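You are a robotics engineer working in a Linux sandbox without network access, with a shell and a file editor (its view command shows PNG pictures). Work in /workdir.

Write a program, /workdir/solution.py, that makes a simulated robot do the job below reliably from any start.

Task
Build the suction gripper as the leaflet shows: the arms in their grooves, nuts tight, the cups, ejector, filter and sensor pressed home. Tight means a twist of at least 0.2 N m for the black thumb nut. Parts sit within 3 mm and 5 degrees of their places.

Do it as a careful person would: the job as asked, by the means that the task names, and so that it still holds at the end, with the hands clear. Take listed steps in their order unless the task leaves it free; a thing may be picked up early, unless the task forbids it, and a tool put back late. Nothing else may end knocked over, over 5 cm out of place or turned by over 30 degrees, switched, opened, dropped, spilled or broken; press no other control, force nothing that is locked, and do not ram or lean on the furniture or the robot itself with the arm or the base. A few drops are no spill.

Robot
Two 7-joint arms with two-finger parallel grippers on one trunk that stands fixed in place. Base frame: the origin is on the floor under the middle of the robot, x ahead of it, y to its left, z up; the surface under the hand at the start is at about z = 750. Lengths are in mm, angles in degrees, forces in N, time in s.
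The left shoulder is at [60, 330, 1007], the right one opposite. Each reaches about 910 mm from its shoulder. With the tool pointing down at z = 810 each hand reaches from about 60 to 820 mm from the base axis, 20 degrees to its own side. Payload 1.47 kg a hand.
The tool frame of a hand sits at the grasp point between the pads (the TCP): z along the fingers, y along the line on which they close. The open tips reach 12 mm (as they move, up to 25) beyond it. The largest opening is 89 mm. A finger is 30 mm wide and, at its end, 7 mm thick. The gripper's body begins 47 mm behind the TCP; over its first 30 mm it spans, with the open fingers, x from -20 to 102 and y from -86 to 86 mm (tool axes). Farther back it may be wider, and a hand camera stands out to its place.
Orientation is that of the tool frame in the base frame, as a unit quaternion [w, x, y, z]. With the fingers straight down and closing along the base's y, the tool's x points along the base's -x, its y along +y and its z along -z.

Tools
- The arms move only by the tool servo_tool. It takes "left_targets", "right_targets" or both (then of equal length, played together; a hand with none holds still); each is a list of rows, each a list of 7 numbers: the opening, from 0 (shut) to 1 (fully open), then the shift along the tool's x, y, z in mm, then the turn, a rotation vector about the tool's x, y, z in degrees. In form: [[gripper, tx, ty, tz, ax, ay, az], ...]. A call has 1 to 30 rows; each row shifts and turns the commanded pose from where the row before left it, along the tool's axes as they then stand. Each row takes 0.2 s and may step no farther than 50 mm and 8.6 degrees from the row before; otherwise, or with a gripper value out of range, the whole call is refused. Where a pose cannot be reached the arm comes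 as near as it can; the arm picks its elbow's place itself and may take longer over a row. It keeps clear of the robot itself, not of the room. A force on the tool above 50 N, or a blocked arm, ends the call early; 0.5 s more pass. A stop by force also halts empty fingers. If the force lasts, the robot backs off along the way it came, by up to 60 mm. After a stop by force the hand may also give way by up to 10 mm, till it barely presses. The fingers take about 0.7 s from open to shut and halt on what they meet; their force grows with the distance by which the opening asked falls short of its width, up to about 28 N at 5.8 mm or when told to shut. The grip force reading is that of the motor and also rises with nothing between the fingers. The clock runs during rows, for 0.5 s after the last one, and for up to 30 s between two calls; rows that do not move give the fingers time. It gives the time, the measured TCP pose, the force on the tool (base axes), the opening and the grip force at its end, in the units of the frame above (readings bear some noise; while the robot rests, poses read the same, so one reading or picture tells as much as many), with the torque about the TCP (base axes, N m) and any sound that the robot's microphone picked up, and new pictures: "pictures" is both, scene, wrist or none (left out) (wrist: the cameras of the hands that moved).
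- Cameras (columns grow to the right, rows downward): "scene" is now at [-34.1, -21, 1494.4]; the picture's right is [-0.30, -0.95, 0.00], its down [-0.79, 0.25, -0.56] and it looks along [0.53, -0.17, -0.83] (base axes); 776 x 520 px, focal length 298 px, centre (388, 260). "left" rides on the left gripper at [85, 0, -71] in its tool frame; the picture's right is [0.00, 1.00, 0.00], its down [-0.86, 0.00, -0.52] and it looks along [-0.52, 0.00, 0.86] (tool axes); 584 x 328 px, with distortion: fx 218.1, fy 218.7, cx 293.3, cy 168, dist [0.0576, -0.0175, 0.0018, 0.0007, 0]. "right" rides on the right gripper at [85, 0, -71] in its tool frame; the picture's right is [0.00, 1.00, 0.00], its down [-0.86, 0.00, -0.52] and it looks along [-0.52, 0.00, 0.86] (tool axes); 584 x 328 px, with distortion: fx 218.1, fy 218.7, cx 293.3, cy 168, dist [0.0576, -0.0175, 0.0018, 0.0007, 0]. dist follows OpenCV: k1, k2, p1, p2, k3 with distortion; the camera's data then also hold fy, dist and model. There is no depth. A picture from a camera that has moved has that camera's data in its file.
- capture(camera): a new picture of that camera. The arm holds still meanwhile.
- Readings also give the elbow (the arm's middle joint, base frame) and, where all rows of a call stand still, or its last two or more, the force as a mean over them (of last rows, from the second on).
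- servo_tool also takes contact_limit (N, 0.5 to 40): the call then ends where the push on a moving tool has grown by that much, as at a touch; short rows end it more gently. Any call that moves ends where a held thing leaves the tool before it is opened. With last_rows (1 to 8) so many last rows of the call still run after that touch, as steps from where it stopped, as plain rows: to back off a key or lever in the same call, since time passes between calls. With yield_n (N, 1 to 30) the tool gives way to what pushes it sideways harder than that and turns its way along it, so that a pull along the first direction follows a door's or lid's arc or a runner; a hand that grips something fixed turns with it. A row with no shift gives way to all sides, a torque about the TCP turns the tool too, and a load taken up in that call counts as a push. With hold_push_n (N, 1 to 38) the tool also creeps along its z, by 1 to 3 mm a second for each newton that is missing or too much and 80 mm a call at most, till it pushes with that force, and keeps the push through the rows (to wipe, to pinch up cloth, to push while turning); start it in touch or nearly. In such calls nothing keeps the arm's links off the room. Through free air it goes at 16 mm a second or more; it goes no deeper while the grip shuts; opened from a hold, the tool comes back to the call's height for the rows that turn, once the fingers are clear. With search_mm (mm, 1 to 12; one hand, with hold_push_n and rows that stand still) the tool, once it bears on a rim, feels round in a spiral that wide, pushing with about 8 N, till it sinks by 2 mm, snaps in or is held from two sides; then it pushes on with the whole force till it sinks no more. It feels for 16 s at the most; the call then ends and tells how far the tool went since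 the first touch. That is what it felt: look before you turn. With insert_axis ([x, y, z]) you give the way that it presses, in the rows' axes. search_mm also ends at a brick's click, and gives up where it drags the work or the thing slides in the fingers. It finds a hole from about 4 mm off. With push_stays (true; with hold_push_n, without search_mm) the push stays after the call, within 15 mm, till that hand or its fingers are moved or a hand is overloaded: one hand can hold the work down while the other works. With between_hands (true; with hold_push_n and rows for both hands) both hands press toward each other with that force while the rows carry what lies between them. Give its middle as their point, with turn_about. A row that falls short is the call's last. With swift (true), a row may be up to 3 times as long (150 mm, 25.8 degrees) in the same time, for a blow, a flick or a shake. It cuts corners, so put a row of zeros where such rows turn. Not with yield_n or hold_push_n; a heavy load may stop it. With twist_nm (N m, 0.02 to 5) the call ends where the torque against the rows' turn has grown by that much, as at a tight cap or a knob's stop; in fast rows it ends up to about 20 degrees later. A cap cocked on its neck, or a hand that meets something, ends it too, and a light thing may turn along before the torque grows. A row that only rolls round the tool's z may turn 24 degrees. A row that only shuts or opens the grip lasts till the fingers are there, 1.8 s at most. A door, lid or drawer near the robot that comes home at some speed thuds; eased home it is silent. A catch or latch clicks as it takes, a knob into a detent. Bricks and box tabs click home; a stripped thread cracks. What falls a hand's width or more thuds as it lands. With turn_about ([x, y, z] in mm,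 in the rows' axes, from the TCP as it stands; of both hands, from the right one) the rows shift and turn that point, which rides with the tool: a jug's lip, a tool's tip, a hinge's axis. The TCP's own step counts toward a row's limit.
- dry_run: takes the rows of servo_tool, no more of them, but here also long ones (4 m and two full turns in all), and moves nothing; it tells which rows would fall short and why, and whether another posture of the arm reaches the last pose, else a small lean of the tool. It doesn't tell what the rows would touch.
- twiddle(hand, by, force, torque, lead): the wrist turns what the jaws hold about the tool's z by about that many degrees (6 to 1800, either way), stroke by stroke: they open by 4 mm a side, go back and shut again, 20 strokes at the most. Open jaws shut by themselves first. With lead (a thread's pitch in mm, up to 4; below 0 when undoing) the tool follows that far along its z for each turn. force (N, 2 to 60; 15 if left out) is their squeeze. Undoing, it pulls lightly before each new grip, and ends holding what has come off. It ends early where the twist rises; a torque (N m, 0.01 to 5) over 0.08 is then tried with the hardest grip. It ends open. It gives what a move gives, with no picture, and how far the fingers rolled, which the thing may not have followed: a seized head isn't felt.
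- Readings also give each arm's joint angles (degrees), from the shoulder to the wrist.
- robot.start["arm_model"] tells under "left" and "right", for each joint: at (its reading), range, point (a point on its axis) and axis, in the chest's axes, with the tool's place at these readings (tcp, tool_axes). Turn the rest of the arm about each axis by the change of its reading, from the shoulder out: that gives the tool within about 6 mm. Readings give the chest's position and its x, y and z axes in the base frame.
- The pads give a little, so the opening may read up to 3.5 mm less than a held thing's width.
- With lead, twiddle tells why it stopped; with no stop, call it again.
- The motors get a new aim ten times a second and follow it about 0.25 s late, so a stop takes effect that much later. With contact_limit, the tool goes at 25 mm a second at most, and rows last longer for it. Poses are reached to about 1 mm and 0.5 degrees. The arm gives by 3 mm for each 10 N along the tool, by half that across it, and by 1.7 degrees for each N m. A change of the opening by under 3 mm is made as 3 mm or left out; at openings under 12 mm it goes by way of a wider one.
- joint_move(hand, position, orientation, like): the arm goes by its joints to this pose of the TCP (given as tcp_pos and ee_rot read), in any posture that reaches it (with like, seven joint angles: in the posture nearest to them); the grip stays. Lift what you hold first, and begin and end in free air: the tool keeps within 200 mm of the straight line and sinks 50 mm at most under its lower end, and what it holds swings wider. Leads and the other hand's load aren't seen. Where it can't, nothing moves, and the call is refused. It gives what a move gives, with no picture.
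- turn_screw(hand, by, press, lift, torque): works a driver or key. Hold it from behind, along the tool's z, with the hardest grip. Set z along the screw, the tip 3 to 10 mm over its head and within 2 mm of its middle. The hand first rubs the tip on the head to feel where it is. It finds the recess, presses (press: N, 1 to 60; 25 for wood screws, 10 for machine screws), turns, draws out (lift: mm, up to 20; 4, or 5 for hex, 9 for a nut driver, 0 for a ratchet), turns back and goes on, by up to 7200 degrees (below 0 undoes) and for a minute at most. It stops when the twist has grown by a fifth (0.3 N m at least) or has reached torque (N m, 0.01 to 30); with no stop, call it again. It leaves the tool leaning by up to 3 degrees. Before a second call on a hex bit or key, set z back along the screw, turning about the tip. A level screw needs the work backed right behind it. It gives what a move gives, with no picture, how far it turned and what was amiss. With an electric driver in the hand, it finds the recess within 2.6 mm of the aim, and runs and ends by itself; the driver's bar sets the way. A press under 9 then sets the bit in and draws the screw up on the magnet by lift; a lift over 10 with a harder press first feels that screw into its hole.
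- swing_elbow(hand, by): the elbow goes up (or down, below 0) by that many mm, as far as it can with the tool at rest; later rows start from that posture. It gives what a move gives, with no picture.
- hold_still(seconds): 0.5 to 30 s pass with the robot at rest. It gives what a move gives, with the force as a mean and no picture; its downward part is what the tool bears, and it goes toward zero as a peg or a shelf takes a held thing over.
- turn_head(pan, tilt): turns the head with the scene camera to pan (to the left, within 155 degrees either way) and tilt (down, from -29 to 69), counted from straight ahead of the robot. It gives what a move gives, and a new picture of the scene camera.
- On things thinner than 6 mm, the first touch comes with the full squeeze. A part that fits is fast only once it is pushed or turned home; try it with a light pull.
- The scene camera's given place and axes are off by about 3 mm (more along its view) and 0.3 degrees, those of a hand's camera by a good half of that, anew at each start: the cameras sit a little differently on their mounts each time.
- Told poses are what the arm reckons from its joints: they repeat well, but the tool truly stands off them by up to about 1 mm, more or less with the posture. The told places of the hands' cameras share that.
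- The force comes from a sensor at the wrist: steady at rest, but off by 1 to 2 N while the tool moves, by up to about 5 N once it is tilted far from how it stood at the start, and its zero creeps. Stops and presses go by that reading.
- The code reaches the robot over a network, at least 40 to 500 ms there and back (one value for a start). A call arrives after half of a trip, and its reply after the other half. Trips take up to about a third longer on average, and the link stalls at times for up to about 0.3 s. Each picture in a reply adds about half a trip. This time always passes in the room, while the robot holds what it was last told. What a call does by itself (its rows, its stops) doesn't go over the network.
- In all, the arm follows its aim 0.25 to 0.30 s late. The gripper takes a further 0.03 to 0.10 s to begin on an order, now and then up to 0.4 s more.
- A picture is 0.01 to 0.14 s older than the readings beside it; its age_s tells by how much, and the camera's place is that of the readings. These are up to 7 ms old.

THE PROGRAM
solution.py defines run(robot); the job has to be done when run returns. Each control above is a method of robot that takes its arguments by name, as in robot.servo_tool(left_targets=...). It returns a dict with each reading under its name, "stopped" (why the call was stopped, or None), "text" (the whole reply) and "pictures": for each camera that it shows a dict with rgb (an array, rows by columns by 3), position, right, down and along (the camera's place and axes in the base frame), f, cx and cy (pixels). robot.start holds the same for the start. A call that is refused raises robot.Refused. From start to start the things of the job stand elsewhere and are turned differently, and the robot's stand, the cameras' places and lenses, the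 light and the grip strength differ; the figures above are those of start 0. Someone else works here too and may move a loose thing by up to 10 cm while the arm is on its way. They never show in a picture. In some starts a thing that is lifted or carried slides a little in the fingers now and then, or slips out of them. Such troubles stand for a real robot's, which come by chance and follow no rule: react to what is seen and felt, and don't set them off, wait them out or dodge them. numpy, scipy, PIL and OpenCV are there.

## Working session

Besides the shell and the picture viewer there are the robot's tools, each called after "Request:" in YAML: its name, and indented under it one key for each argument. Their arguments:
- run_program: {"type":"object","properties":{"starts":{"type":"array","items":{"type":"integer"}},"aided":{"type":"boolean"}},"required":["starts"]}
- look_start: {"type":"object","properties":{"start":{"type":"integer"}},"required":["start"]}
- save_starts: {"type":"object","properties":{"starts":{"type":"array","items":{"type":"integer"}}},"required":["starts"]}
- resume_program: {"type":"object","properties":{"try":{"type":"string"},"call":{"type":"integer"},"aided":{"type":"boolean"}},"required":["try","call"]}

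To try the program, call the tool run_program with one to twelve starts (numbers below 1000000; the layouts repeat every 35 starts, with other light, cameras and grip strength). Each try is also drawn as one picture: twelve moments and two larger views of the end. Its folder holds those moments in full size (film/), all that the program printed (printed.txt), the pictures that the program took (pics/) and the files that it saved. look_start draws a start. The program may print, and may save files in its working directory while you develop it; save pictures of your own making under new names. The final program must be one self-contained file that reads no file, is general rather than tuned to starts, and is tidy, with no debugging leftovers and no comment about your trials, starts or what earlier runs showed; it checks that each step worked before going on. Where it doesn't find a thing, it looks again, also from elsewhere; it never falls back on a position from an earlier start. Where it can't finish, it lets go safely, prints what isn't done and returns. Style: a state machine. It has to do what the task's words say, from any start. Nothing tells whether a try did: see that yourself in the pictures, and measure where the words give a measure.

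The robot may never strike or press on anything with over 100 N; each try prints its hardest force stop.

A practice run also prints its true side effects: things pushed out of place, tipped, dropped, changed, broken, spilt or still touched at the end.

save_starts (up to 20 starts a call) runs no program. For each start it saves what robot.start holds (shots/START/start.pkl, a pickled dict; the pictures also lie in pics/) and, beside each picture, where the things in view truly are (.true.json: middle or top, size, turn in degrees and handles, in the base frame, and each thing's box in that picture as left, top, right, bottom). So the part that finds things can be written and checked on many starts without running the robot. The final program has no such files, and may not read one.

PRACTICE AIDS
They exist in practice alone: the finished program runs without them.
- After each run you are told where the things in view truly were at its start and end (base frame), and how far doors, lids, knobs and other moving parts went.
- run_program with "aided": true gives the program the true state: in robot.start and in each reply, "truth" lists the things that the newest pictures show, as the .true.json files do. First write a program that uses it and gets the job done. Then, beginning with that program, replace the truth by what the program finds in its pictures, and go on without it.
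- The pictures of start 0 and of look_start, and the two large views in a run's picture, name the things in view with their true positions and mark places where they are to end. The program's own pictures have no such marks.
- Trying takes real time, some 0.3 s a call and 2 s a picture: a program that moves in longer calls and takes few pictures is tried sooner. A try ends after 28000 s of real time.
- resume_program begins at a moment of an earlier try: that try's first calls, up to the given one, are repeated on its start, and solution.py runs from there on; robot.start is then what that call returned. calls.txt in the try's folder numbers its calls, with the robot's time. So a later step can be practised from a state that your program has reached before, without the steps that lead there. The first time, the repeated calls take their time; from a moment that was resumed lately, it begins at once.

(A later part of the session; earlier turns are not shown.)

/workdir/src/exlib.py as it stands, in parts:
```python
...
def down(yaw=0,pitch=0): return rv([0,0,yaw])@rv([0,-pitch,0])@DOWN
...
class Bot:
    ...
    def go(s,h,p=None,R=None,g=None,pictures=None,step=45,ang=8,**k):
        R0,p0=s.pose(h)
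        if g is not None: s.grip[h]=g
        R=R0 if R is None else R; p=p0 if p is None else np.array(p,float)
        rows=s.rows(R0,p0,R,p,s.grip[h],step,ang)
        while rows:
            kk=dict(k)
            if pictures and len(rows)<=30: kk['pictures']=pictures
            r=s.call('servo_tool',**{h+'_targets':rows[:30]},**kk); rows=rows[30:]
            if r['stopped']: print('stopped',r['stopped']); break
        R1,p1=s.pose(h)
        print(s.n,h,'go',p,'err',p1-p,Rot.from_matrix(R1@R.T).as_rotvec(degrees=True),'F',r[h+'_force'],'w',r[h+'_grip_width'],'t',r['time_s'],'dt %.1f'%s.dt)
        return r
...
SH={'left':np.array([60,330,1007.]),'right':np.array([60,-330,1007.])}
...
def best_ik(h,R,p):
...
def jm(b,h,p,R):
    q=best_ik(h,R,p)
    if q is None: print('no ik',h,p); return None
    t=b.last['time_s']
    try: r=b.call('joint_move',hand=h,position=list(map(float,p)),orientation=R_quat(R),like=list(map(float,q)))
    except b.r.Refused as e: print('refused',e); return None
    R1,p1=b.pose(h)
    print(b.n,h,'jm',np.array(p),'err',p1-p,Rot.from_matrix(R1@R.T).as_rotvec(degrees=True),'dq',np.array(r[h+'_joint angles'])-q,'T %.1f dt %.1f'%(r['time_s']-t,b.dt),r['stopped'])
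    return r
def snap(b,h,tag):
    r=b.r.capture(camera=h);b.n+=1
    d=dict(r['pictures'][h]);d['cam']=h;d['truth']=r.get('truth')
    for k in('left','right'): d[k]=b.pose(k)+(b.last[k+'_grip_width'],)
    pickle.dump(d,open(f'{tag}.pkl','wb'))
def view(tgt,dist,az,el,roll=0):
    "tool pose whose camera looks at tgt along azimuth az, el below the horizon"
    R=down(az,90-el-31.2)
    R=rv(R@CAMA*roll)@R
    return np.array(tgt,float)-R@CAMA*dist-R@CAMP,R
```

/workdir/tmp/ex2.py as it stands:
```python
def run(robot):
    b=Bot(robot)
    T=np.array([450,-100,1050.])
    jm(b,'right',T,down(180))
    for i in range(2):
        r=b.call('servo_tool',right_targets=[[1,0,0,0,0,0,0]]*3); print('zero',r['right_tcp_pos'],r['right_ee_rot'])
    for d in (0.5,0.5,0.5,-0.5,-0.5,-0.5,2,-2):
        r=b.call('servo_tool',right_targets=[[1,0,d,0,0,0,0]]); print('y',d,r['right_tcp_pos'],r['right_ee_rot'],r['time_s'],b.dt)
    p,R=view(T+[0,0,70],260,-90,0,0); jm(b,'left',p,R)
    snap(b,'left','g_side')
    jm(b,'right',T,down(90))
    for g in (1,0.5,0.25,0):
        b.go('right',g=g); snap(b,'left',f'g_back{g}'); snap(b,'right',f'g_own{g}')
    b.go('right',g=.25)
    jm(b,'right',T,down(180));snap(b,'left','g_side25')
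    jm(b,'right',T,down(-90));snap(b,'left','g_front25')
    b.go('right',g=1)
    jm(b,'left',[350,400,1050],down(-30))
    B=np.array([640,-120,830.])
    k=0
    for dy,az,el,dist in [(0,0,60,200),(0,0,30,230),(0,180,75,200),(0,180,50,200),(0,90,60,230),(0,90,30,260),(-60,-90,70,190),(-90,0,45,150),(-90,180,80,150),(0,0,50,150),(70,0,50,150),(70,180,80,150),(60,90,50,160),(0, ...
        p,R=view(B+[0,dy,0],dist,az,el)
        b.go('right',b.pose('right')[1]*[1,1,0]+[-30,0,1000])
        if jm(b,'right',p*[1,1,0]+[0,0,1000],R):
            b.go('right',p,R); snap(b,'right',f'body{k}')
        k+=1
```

```bash
cd /workdir; cat > src/vis.py <<'E'
import cv2, pickle, numpy as np
def load(f): return pickle.load(open(f,'rb'))
def project(c,P):
    P=np.asarray(P,float)-c['position']; x,y,z=P@c['right'],P@c['down'],P@c['along']
    x=x/z;y=y/z
    if 'dist' in c:
        k1,k2,p1,p2,k3=c['dist'];r2=x*x+y*y;f=1+r2*(k1+r2*(k2+r2*k3))
        x,y=x*f+2*p1*x*y+p2*(r2+2*x*x),y*f+p1*(r2+2*y*y)+2*p2*x*y
    return np.stack([c['f']*x+c['cx'],c.get('fy',c['f'])*y+c['cy']],-1)
def ray(c,uv):
    uv=np.asarray(uv,float).reshape(-1,1,2)
    K=np.array([[c['f'],0,c['cx']],[0,c.get('fy',c['f']),c['cy']],[0,0,1]])
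    n=cv2.undistortPoints(uv,K,np.array(c.get('dist',np.zeros(5)),float))[:,0]
    d=n[:,:1]*c['right']+n[:,1:]*c['down']+c['along']
    return d/np.linalg.norm(d,axis=1,keepdims=True)
def ortho(c,o,ex,ey,w,h,s):
    "resample picture on plane through o with axes ex,ey; w=(x0,x1), h=(y0,y1), s px/mm"
    X,Y=np.meshgrid(np.arange(w[0],w[1],1/s),np.arange(h[0],h[1],1/s))
    uv=project(c,np.array(o)+X[...,None]*np.array(ex)+Y[...,None]*np.array(ey)).astype(np.float32)
    return cv2.remap(np.ascontiguousarray(c['rgb'][...,::-1]),uv[...,0],uv[...,1],cv2.INTER_CUBIC)
def gridlines(im,w,h,s,step=10,col=(0,0,255)):
    o=im.copy()
    for x in range(int(np.ceil(w[0]/step))*step,int(w[1]),step):
        u=int(round((x-w[0])*s));cv2.line(o,(u,0),(u,im.shape[0]),col,1)
    for y in range(int(np.ceil(h[0]/step))*step,int(h[1]),step):
        v=int(round((y-h[0])*s));cv2.line(o,(0,v),(im.shape[1],v),col,1)
    im=cv2.addWeighted(im,.7,o,.3,0)
    k=step*(1 if step*s>34 else 2)
    for x in range(int(np.ceil(w[0]/k))*k,int(w[1]),k): cv2.putText(im,str(x),(int((x-w[0])*s)-8,10),0,.38,(0,0,255),1)
    for y in range(int(np.ceil(h[0]/k))*k,int(h[1]),k): cv2.putText(im,str(y),(0,int((y-h[0])*s)+3),0,.38,(0,0,255),1)
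    return im
def tile(ims,cols):
    H=max(i.shape[0] for i in ims);W=max(i.shape[1] for i in ims)
    ims=[cv2.copyMakeBorder(i,0,H-i.shape[0],0,W-i.shape[1],cv2.BORDER_CONSTANT) for i in ims]
    while len(ims)%cols: ims.append(np.zeros_like(ims[0]))
    return np.vstack([np.hstack(ims[i:i+cols]) for i in range(0,len(ims),cols)])
E
cat > tmp/t.py <<'E'
exec(open('src/vis.py').read())
D='runs/005_start8/'
ims=[]
for n,ax in [('g_side',0),('g_side25',0),('g_back1',1),('g_back0.5',1),('g_back0.25',1),('g_front25',1)]:
    c=load(D+n+'.pkl');R,p,w=c['right']
    W=(-110,110) if ax else (-80,140)
    im=ortho(c,p,R[:,ax],R[:,2],W,(-200,40),3);im=(255*(im/255.)**.7).astype(np.uint8);im=gridlines(im,W,(-200,40),3);cv2.putText(im,f'{n} {w}',(30,30),0,.6,(255,0,0),2);ims.append(im)
cv2.imwrite('tmp/g.png',tile(ims,3))
E
python3 tmp/t.py
```

```text
Traceback (most recent call last):
  File "/workdir/tmp/t.py", line 7, in <module>
    im=ortho(c,p,R[:,ax],R[:,2],W,(-200,40),3);im=(255*(im/255.)**.7).astype(np.uint8);im=gridlines(im,W,(-200,40),3);cv2.putText(im,f'{n} {w}',(30,30),0,.6,(255,0,0),2);ims.append(im)
  File "<string>", line 19, in ortho
  File "<string>", line 4, in project
ValueError: setting an array element with a sequence. The requested array has an inhomogeneous shape after 1 dimensions. The detected shape was (3,) + inhomogeneous part.
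```

View /workdir/tmp/g.png

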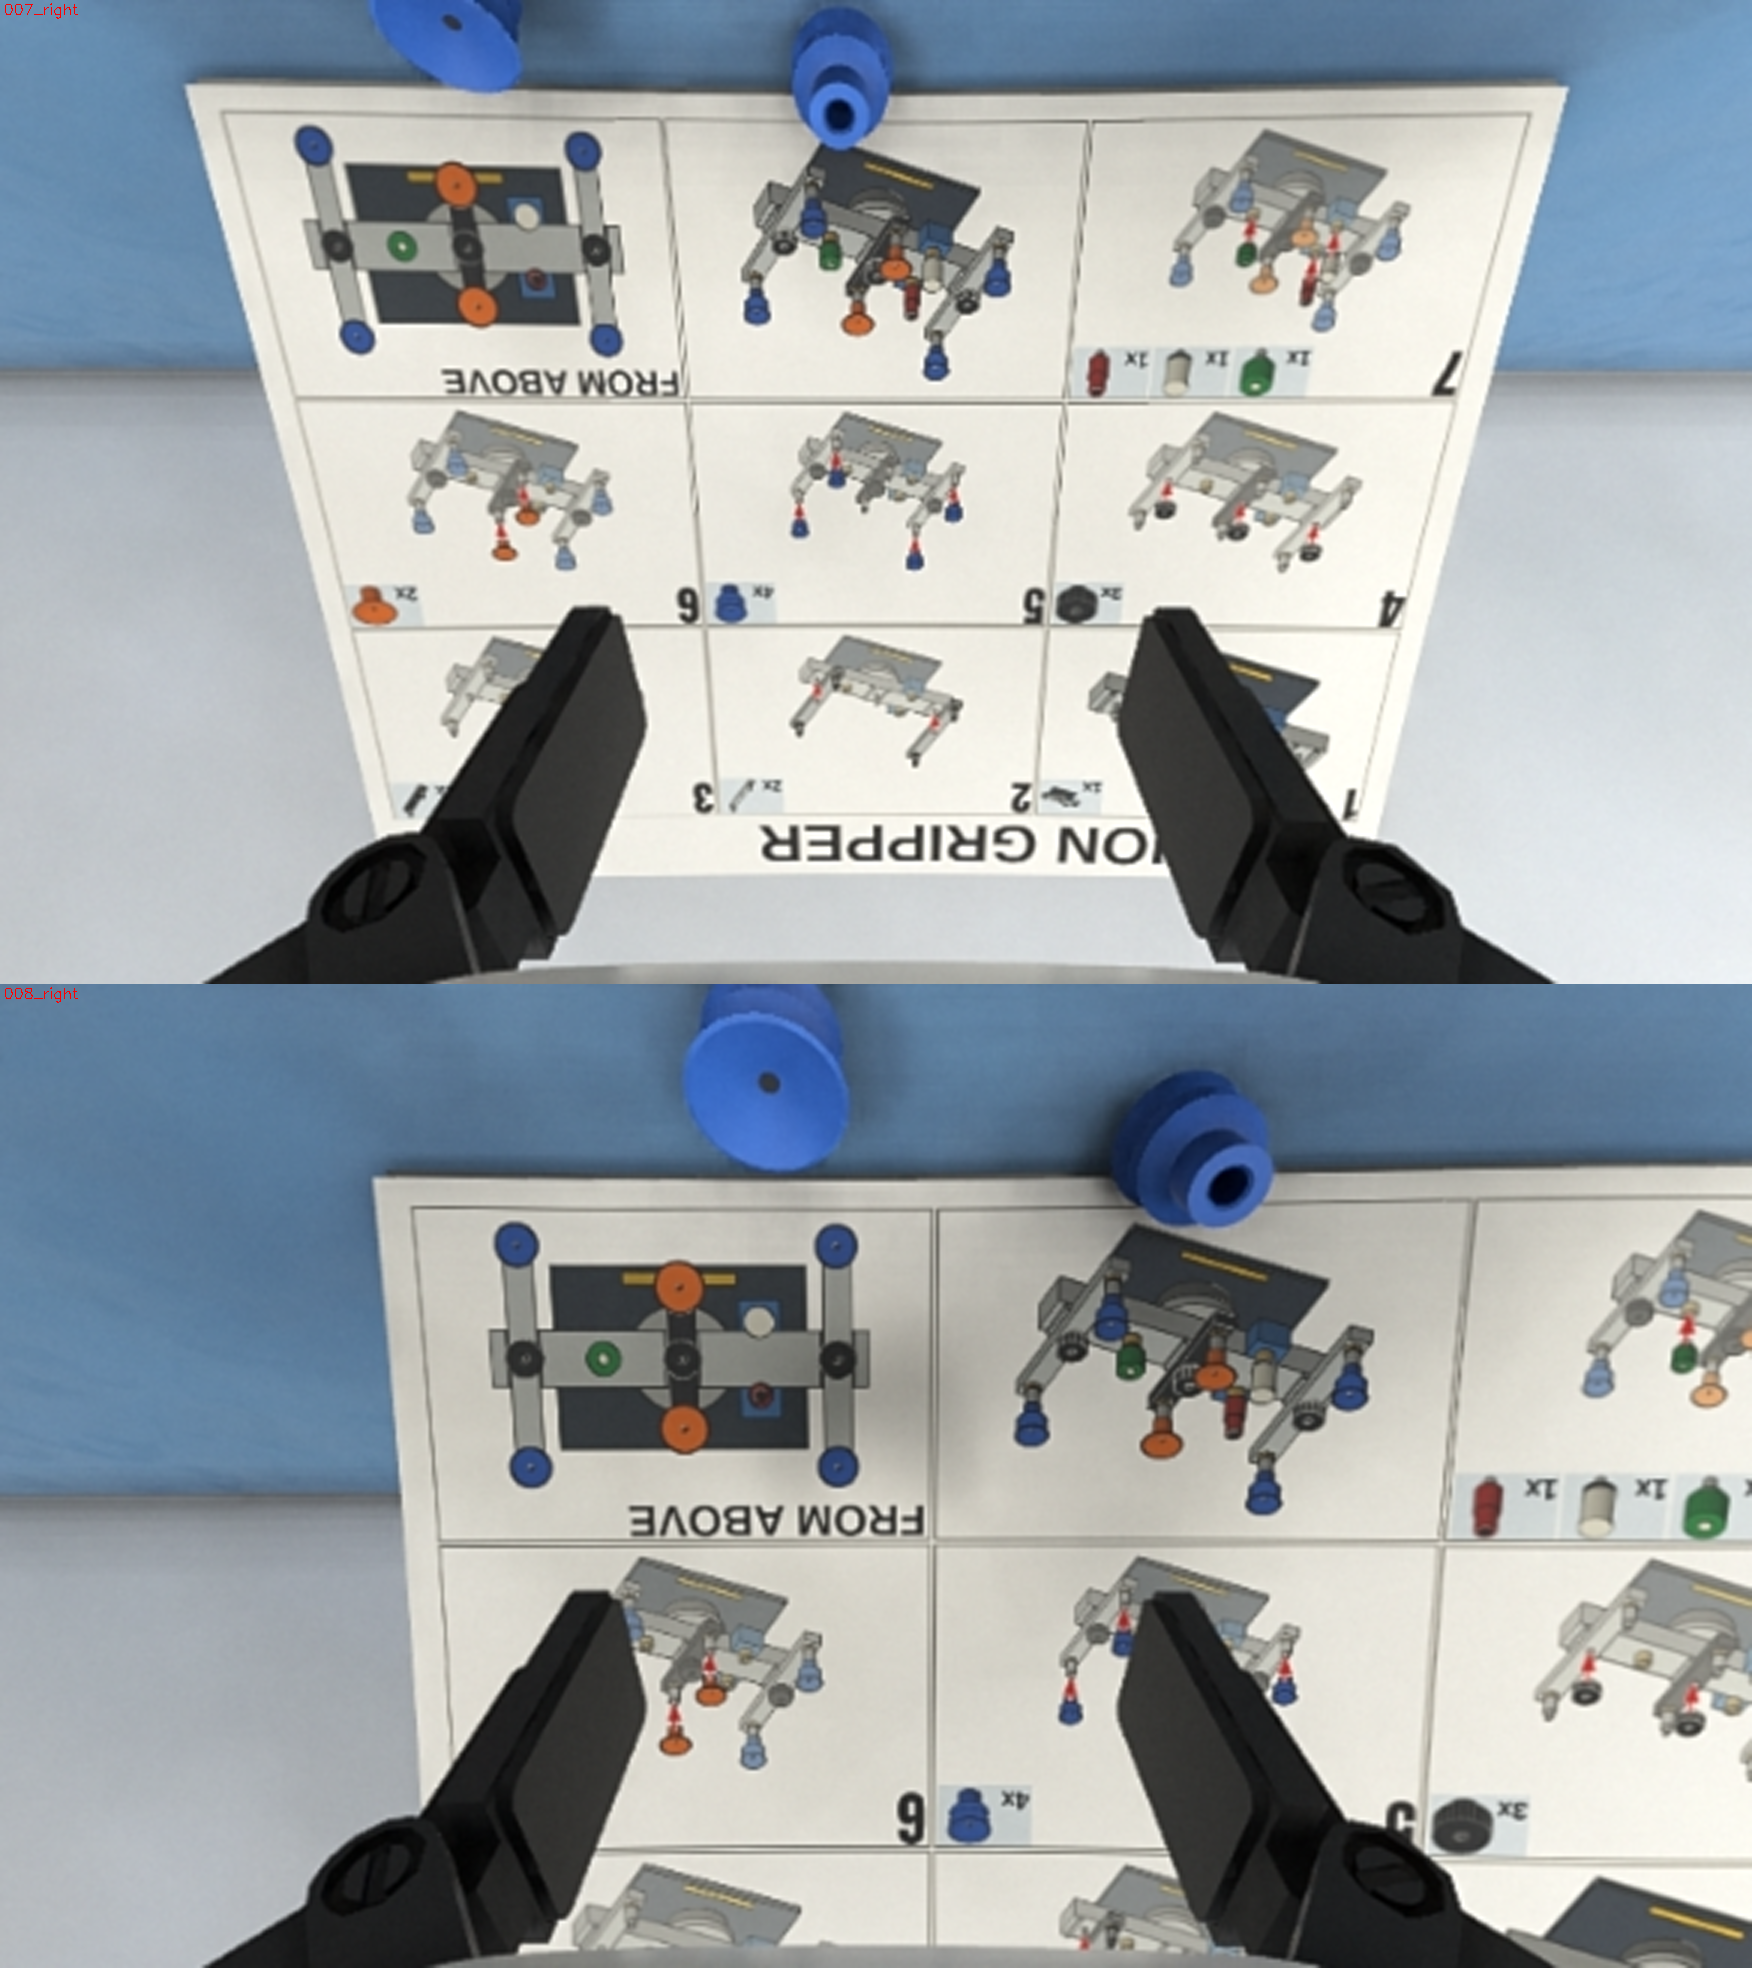

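```bash
cd /workdir; sed -i "s/d\[k\]=b.pose(k)+/d['pose_'+k]=b.pose(k)+/" src/exlib.py; python3 - <<'E'
import glob,pickle,numpy as np
for f in glob.glob('runs/005_start8/*.pkl'):
    d=pickle.load(open(f,'rb'))
    d['pose_left']=d.pop('left');d['pose_right']=d['right'];d['right']=np.cross(d['down'],d['along'])
    import os;os.makedirs('data/r5',exist_ok=True);pickle.dump(d,open('data/r5/'+os.path.basename(f),'wb'))
E
sed -i "s#runs/005_start8/#data/r5/#; s/c\['right'\]/c['pose_right']/" tmp/t.py; rm tmp/g.png; python3 tmp/t.py
```

```text
(no output)
```

View /workdir/tmp/g.png

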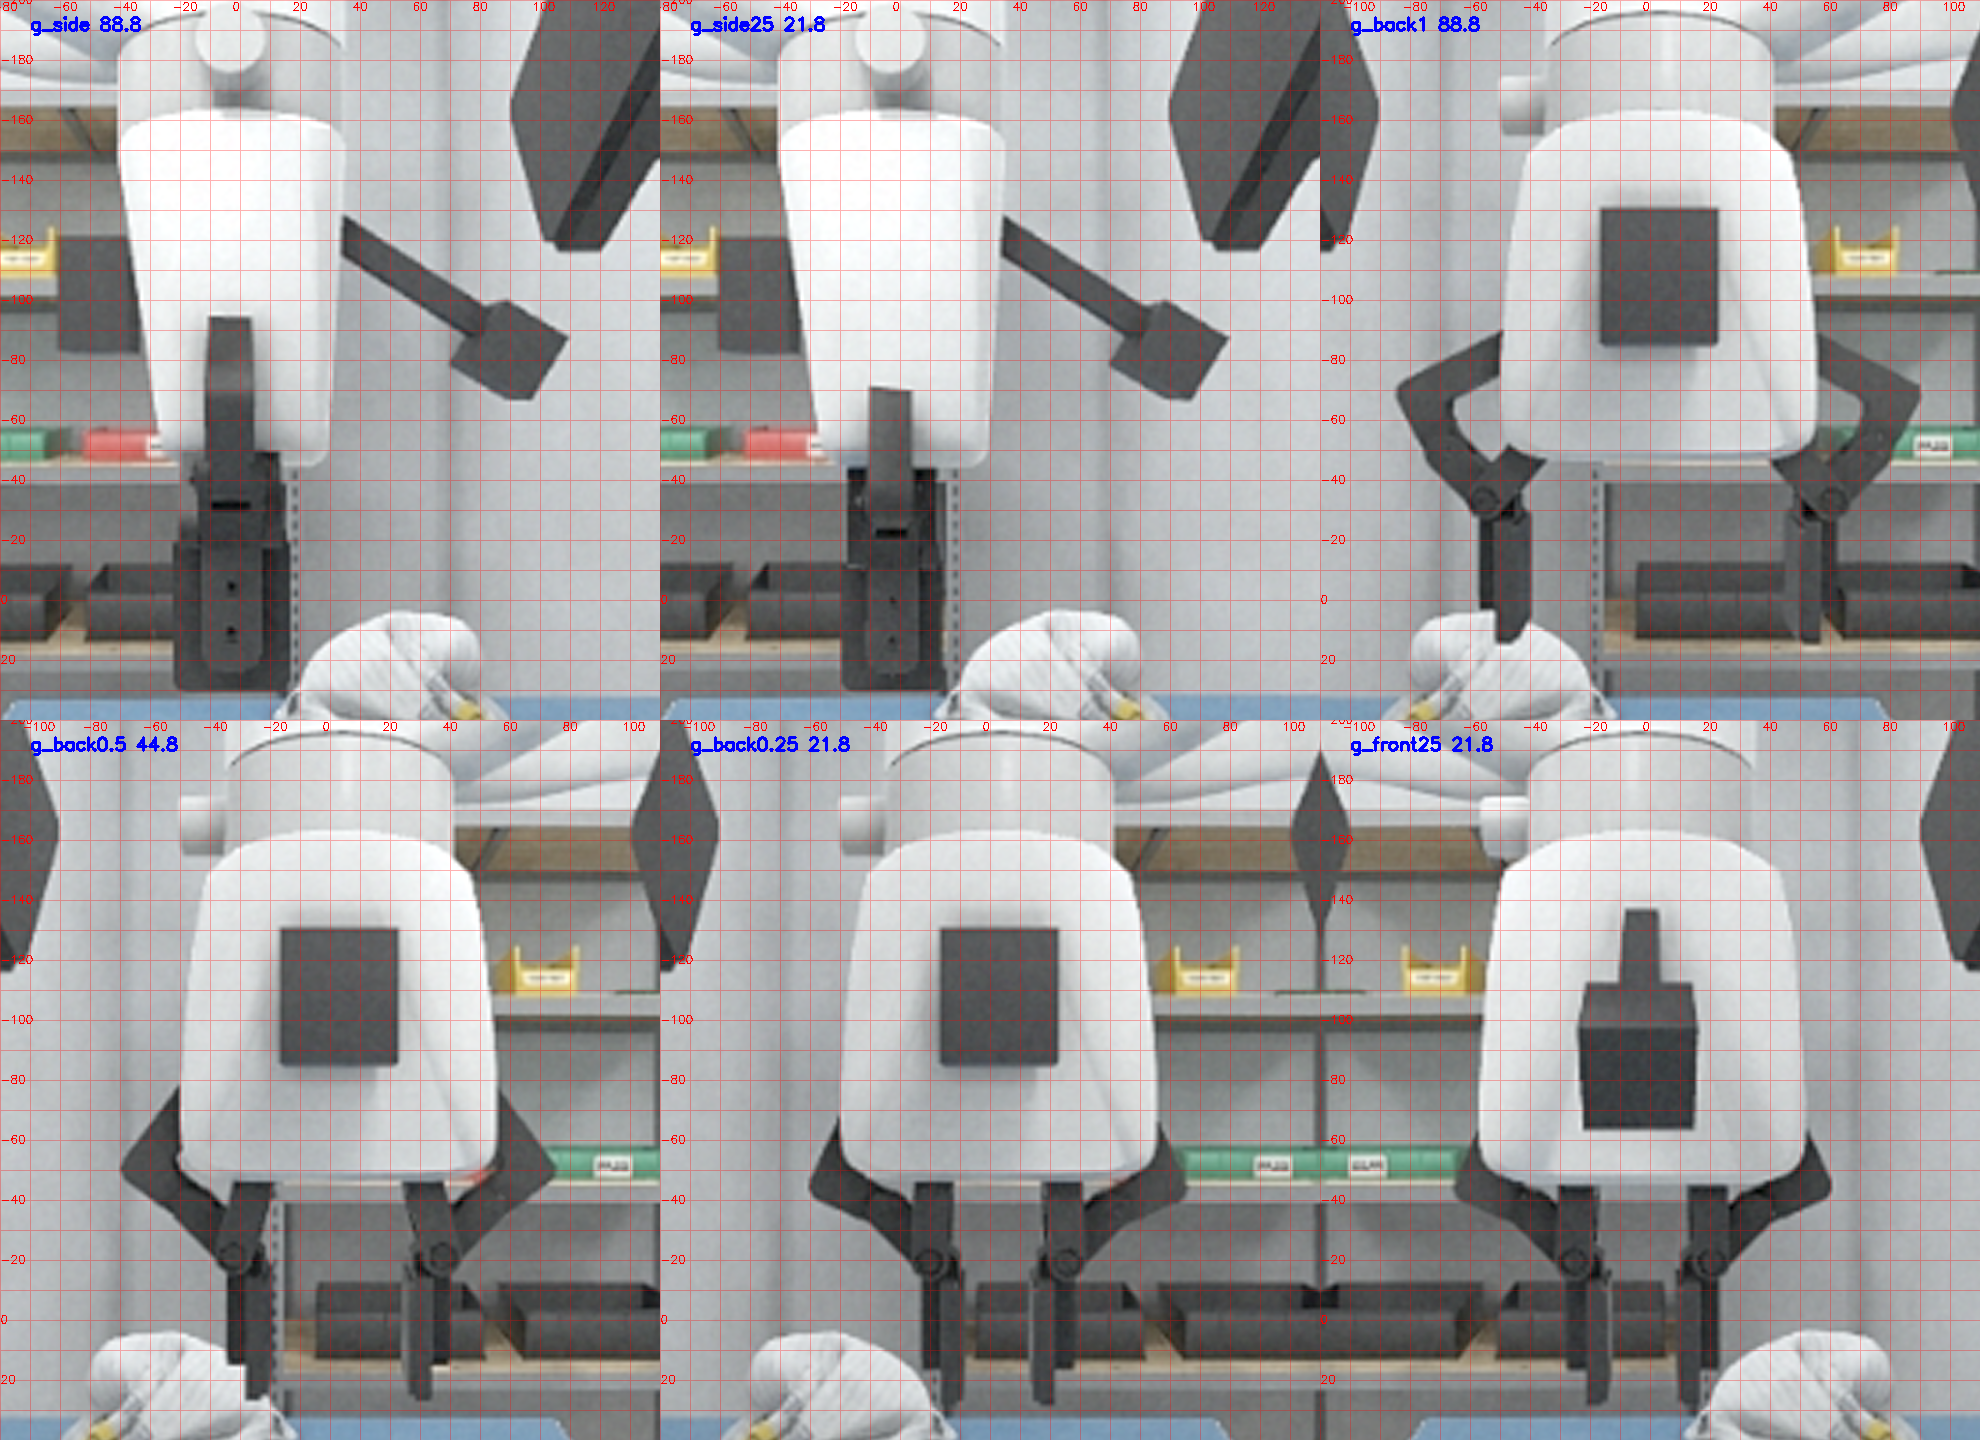

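```bash
cd /workdir
cat > tmp/t.py <<'E'
exec(open('src/vis.py').read())
D='data/r5/'
ims=[]
for k in (1,5,7,8,10,11,12,13):
    c=load(D+f'body{k}.pkl');im=cv2.resize(c['rgb'][::-1,::-1,::-1],None,fx=1.7,fy=1.7,interpolation=cv2.INTER_CUBIC);cv2.putText(im,str(k),(30,30),0,.8,(255,0,0),2);ims.append(im[100:])
cv2.imwrite('tmp/g.png',tile(ims,2))
E
rm tmp/g.png; python3 tmp/t.py
```

```text
(no output)
```

View /workdir/tmp/g.png

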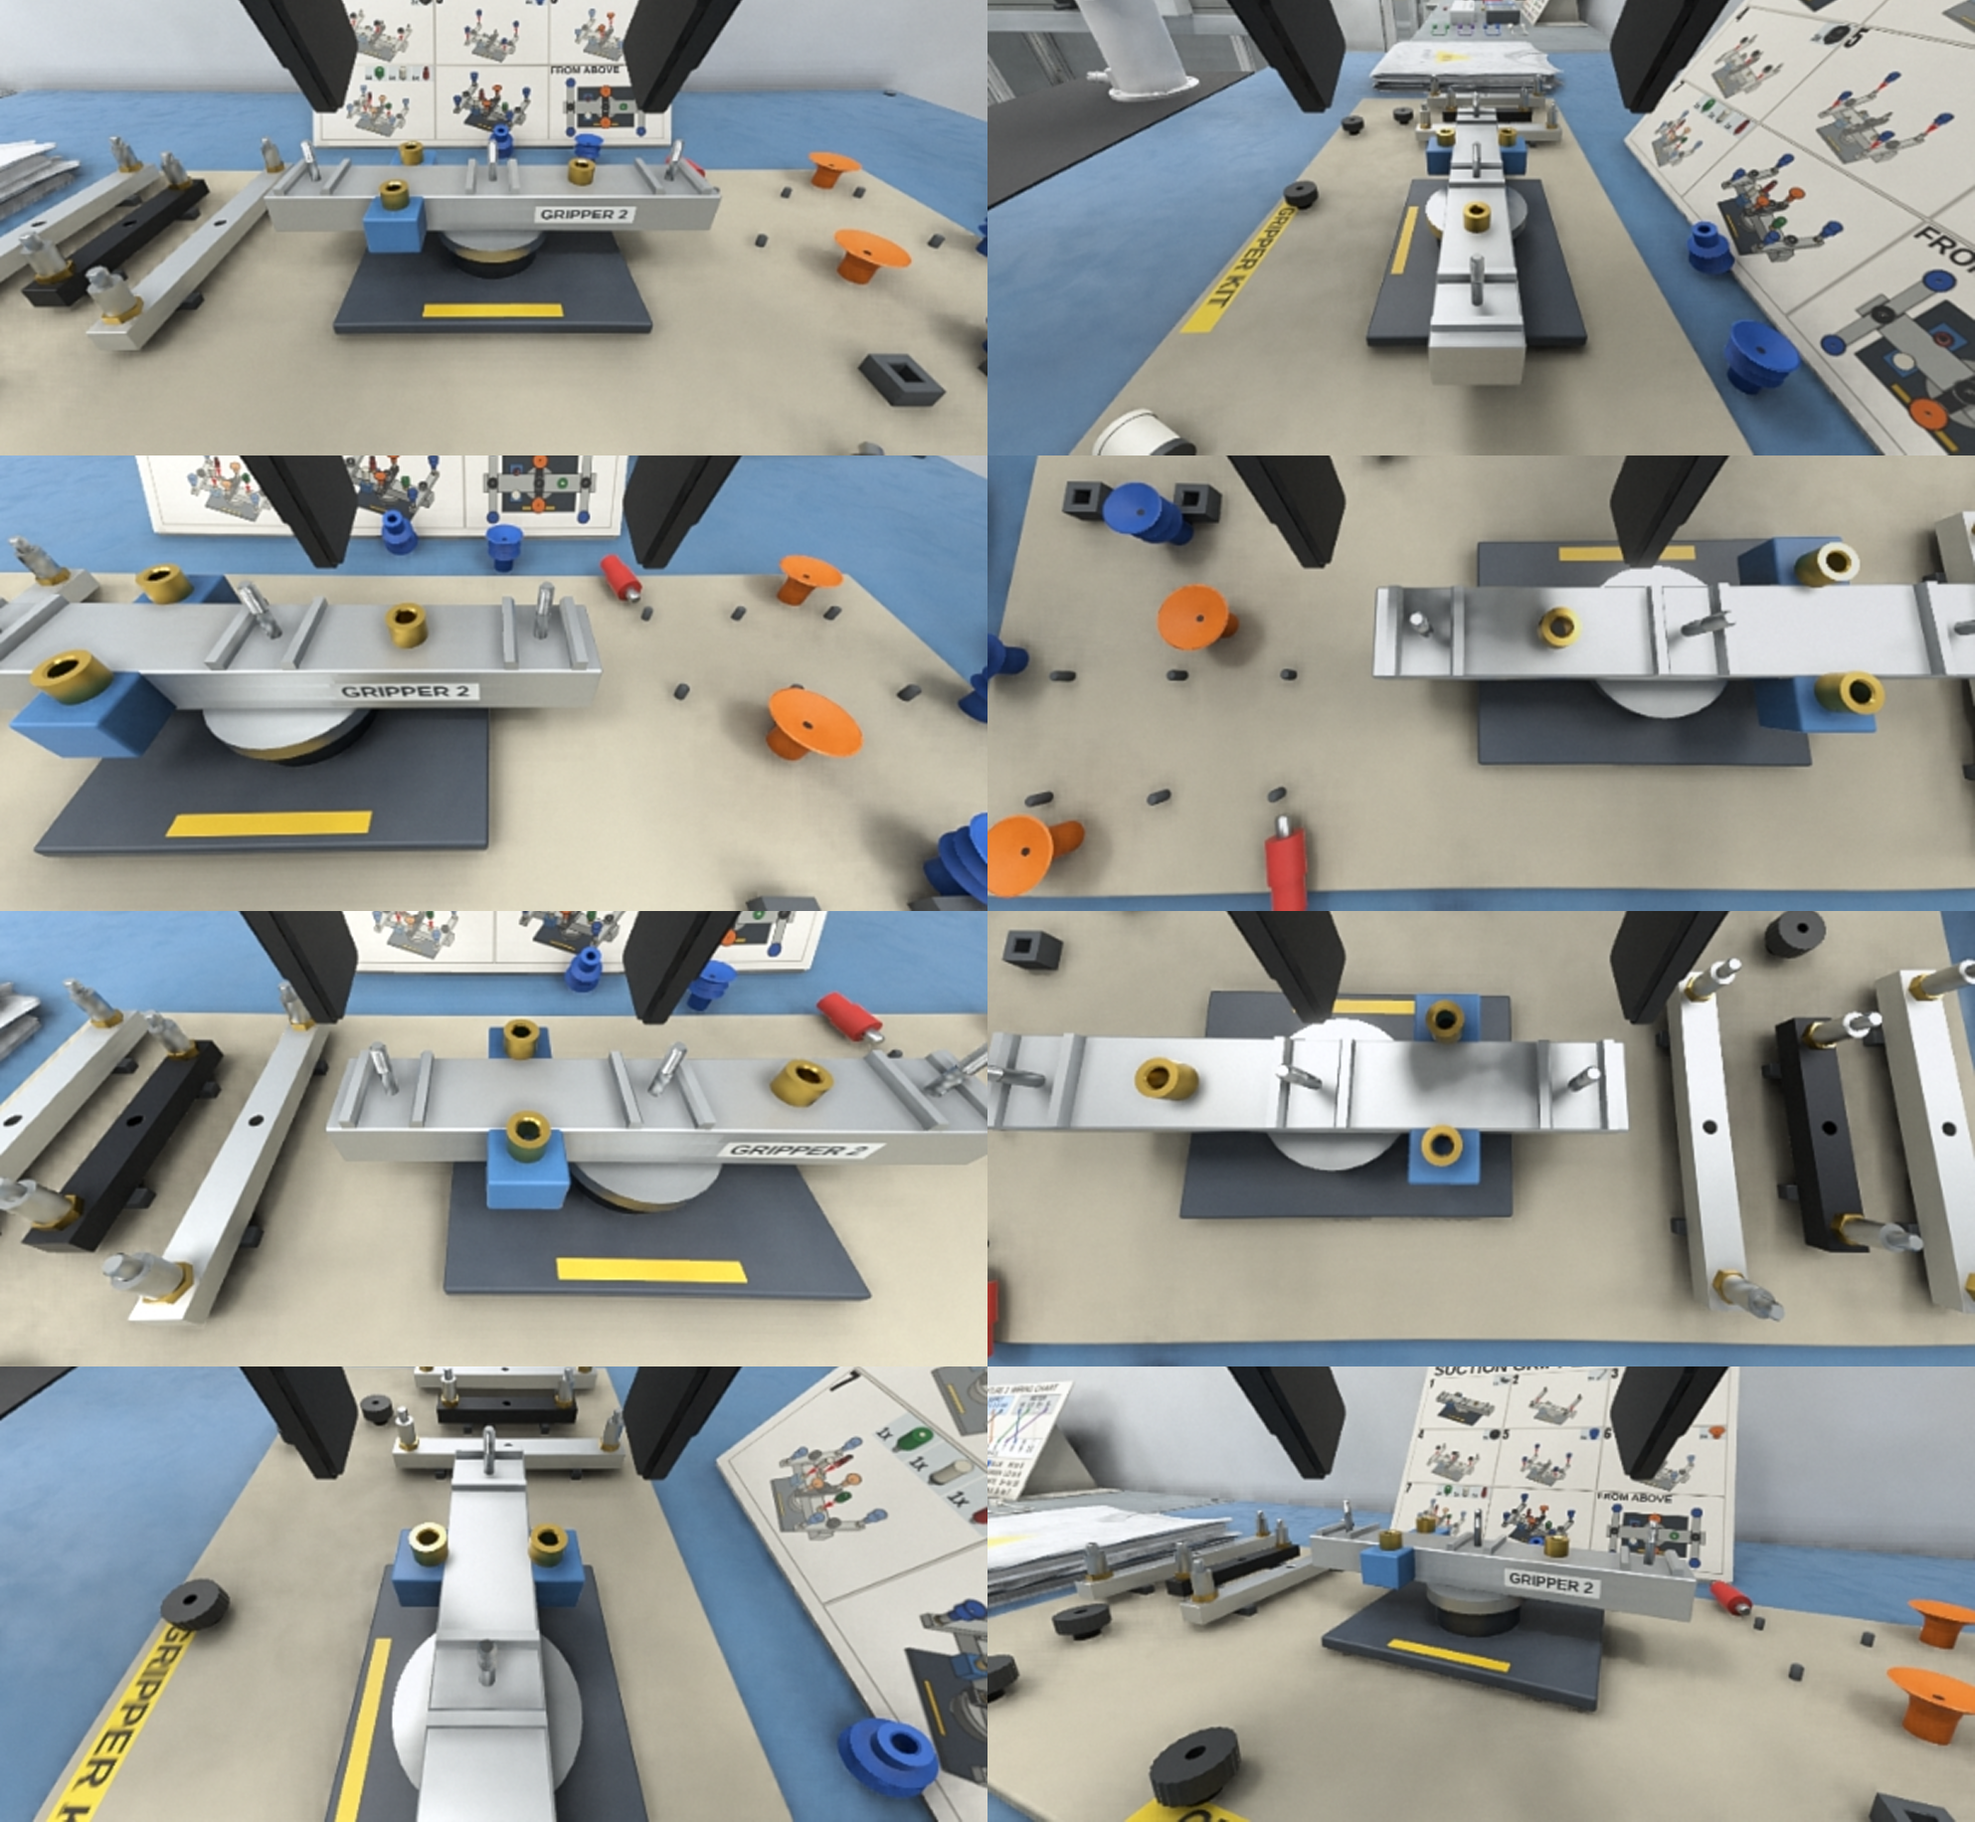

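```bash
cd /workdir; cat > tmp/t.py <<'E'
exec(open('src/vis.py').read())
D='data/r5/'
ims=[]
def o(k,org,ex,ey,W,H,s=6):
    c=load(D+f'body{k}.pkl');im=gridlines(ortho(c,org,ex,ey,W,H,s),W,H,s);cv2.putText(im,f'{k} {org}',(30,30),0,.6,(255,0,0),2);ims.append(im)
o(11,(640,-120,826),(0,1,0),(1,0,0),(-150,150),(-55,55))
o(9,(640,-120,826),(0,1,0),(1,0,0),(-150,150),(-55,55))
o(1,(620,-120,800),(0,1,0),(0,0,-1),(-150,150),(-60,20))
cv2.imwrite('tmp/g.png',tile(ims,1))
E
rm tmp/g.png; python3 tmp/t.py
```

```text
(no output)
```

View /workdir/tmp/g.png

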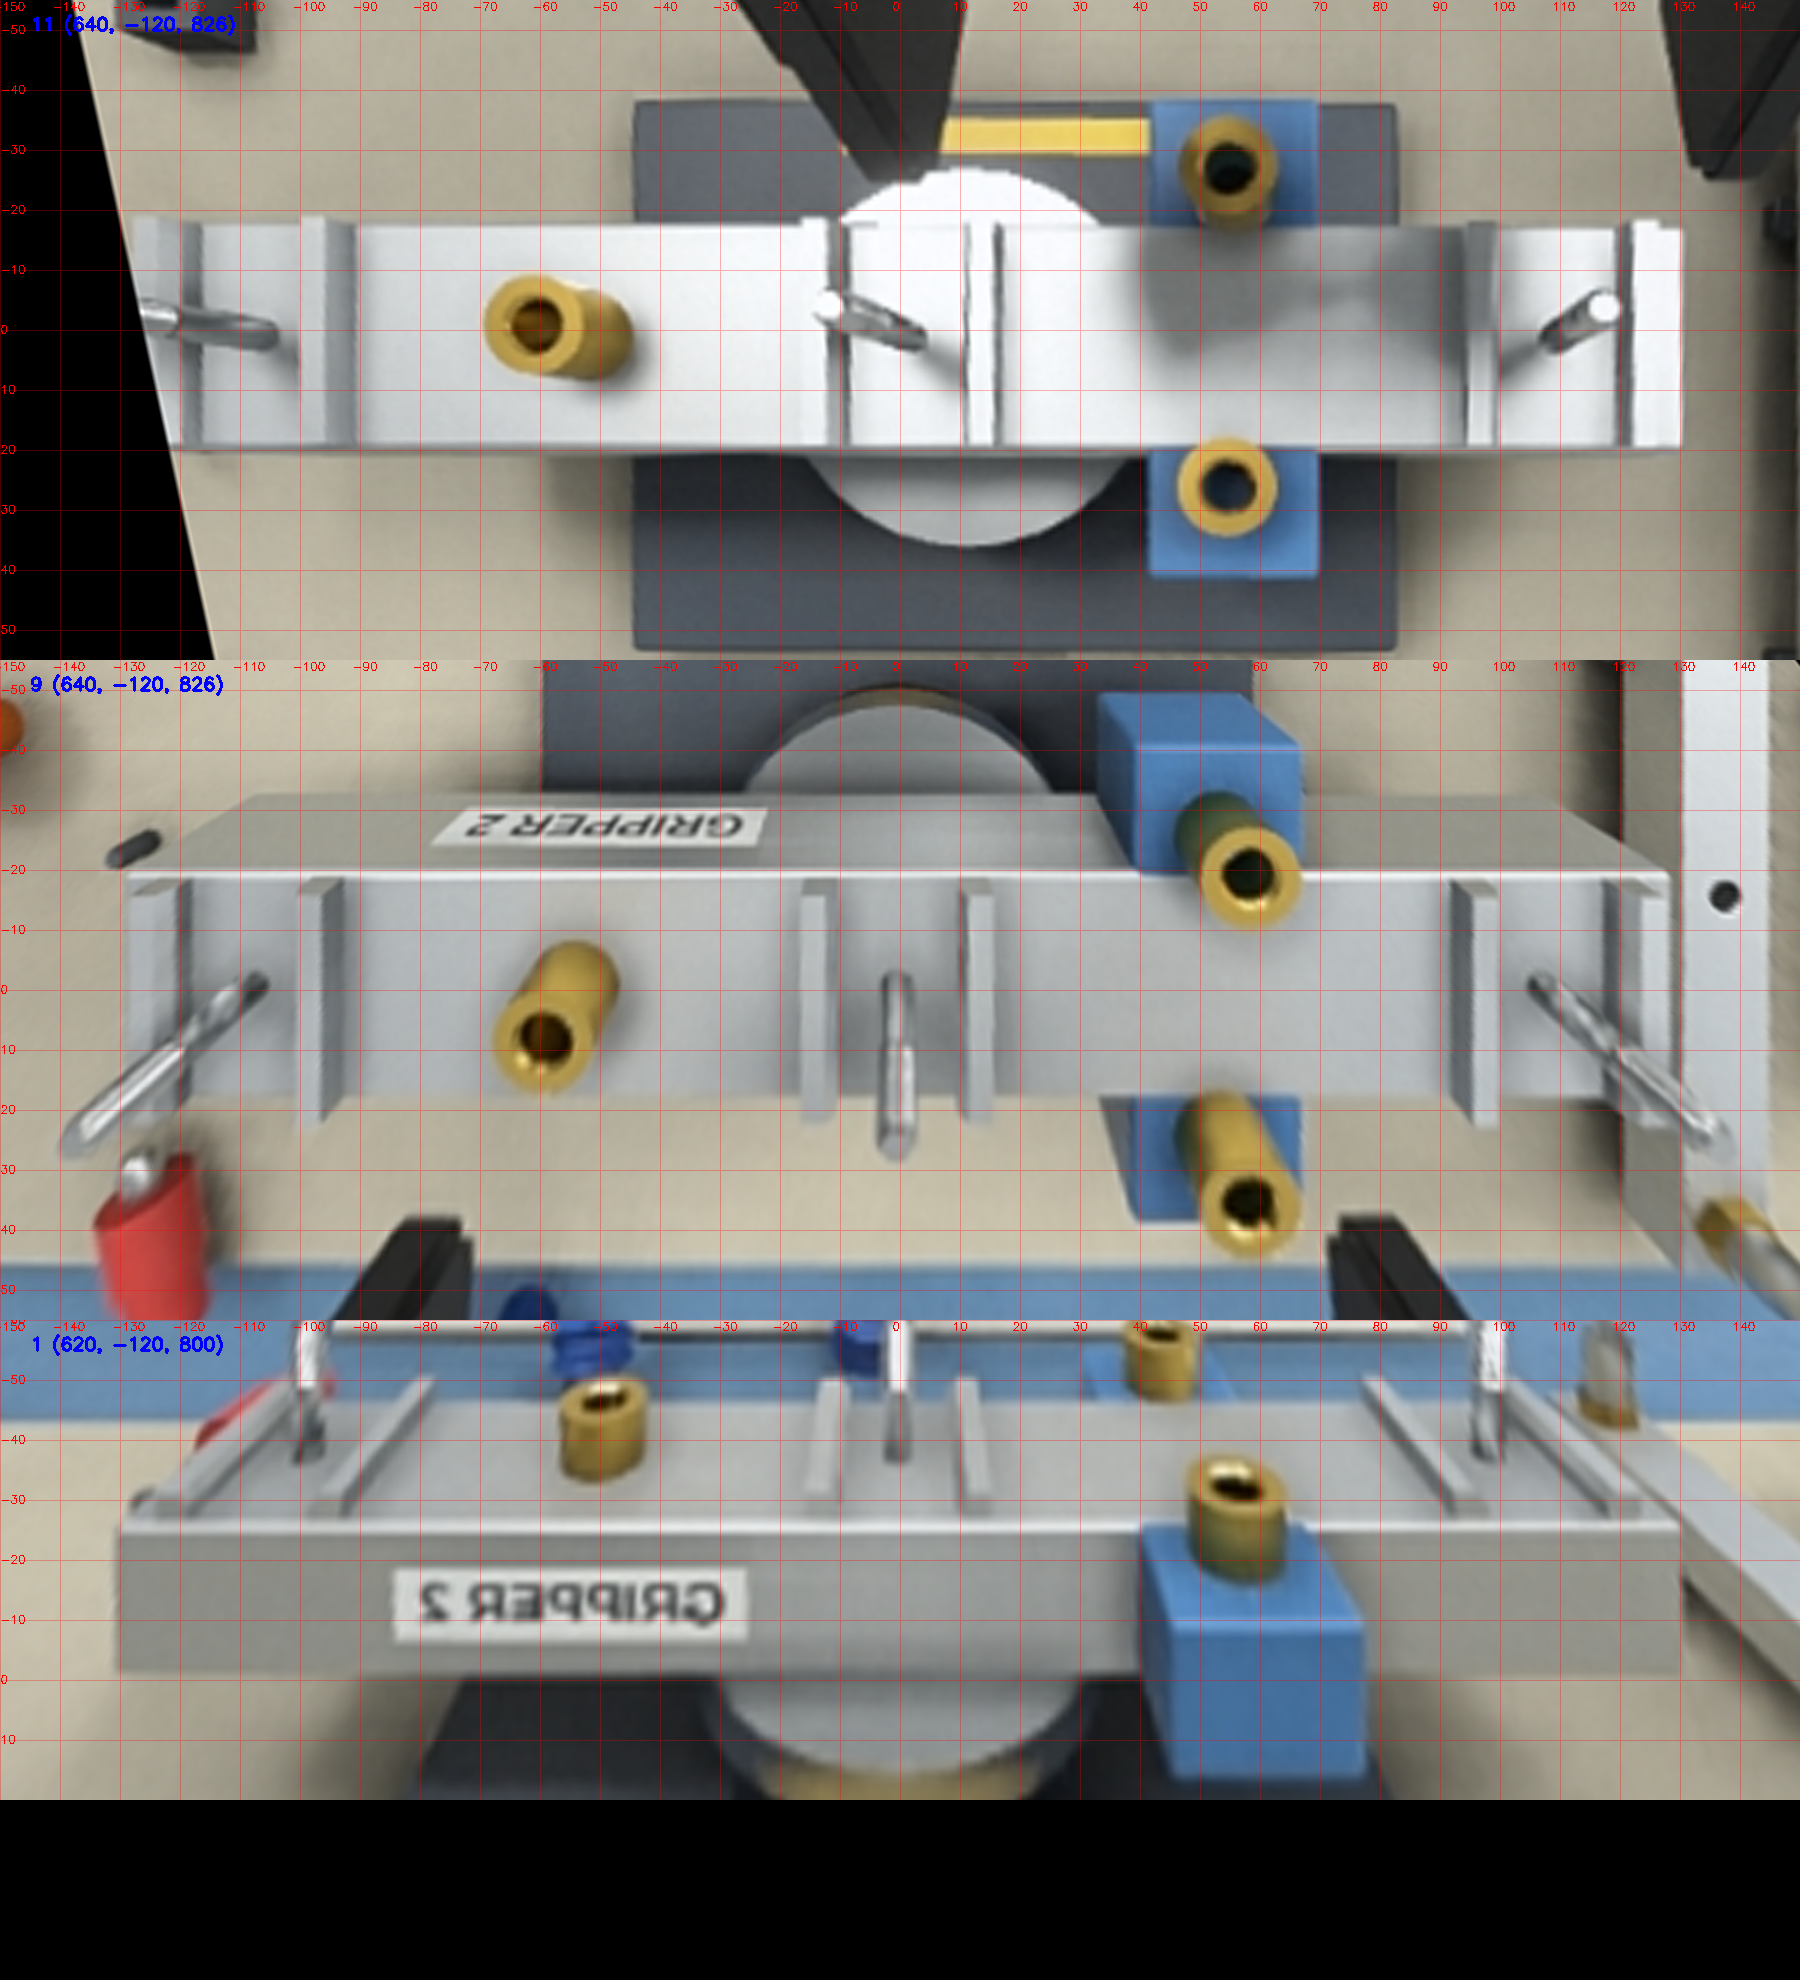

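```bash
cd /workdir; cat > tmp/ex3.py <<'E'
def run(robot):
    b=Bot(robot); t0=time.time(); print('wall',t0%10000)
    A=pickle.load(open('/workdir/tmp/truth0.pkl','rb'))
    s=int(os.getcwd().split('start')[-1])%35
    want={23:[('blue bellows cup',85),('blue bellows cup',180),('red ejector',90),('white filter',90),('green vacuum sensor',90)],1:[('orange flat cup',67),('blue bellows cup',0)],11:[('black thumb nut',90),('short black arm',0)],0:[('long silver arm',90),('orange flat cup',0),('black thumb nut',0)]}[s]
    park={'left':([300,350,1050],down(-60)),'right':([300,-350,1050],down(60))}
    for h in park: jm(b,h,*park[h])
    for name,tilt in want:
        t=[t for t in A[s] if t['name']==name and t['tilt']==tilt][0]
        c=np.array(t['centre']); h='left' if c[1]>20 else 'right'; k=0
        base=np.degrees(np.arctan2(*(c-SH[h])[1::-1]))
        for az,el,d in [(base+180,85,115),(base+90,70,120),(base-90,70,120),(base+30,45,120),(base-30,30,130),(base-20,68,125)]:
            p,R=view(c,d,az,el)
            if c[0]>750: p,R=view(c,d+35,az,el)
            if 'arm' in name: p,R=view(c,d+35,az,el)
            if best_ik(h,R,p) is None or p[0]+20*R[0,2]>815: continue
            if jm(b,h,p+[0,0,70],R):
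                r=b.go(h,p,R,contact_limit=3) if 0 else b.go(h,p,R); snap(b,h,f'{name.split()[0]}_{name.split()[-1]}_{tilt}_{k}'); b.go(h,p+[0,0,80],R)
            k+=1
        jm(b,h,*park[h])
    print('wall',time.time()%10000)
E
cat src/exlib.py tmp/ex3.py > solution.py; sed -i "s/^        print(s.n,h,'go'/        if r['stopped'] or np.abs(p1-p).max()>3: print(s.n,h,'go'/; s/^    print(b.n,h,'jm'/    if r['stopped']: print(b.n,h,'jm'/" solution.py
```

```text
(no output)
```

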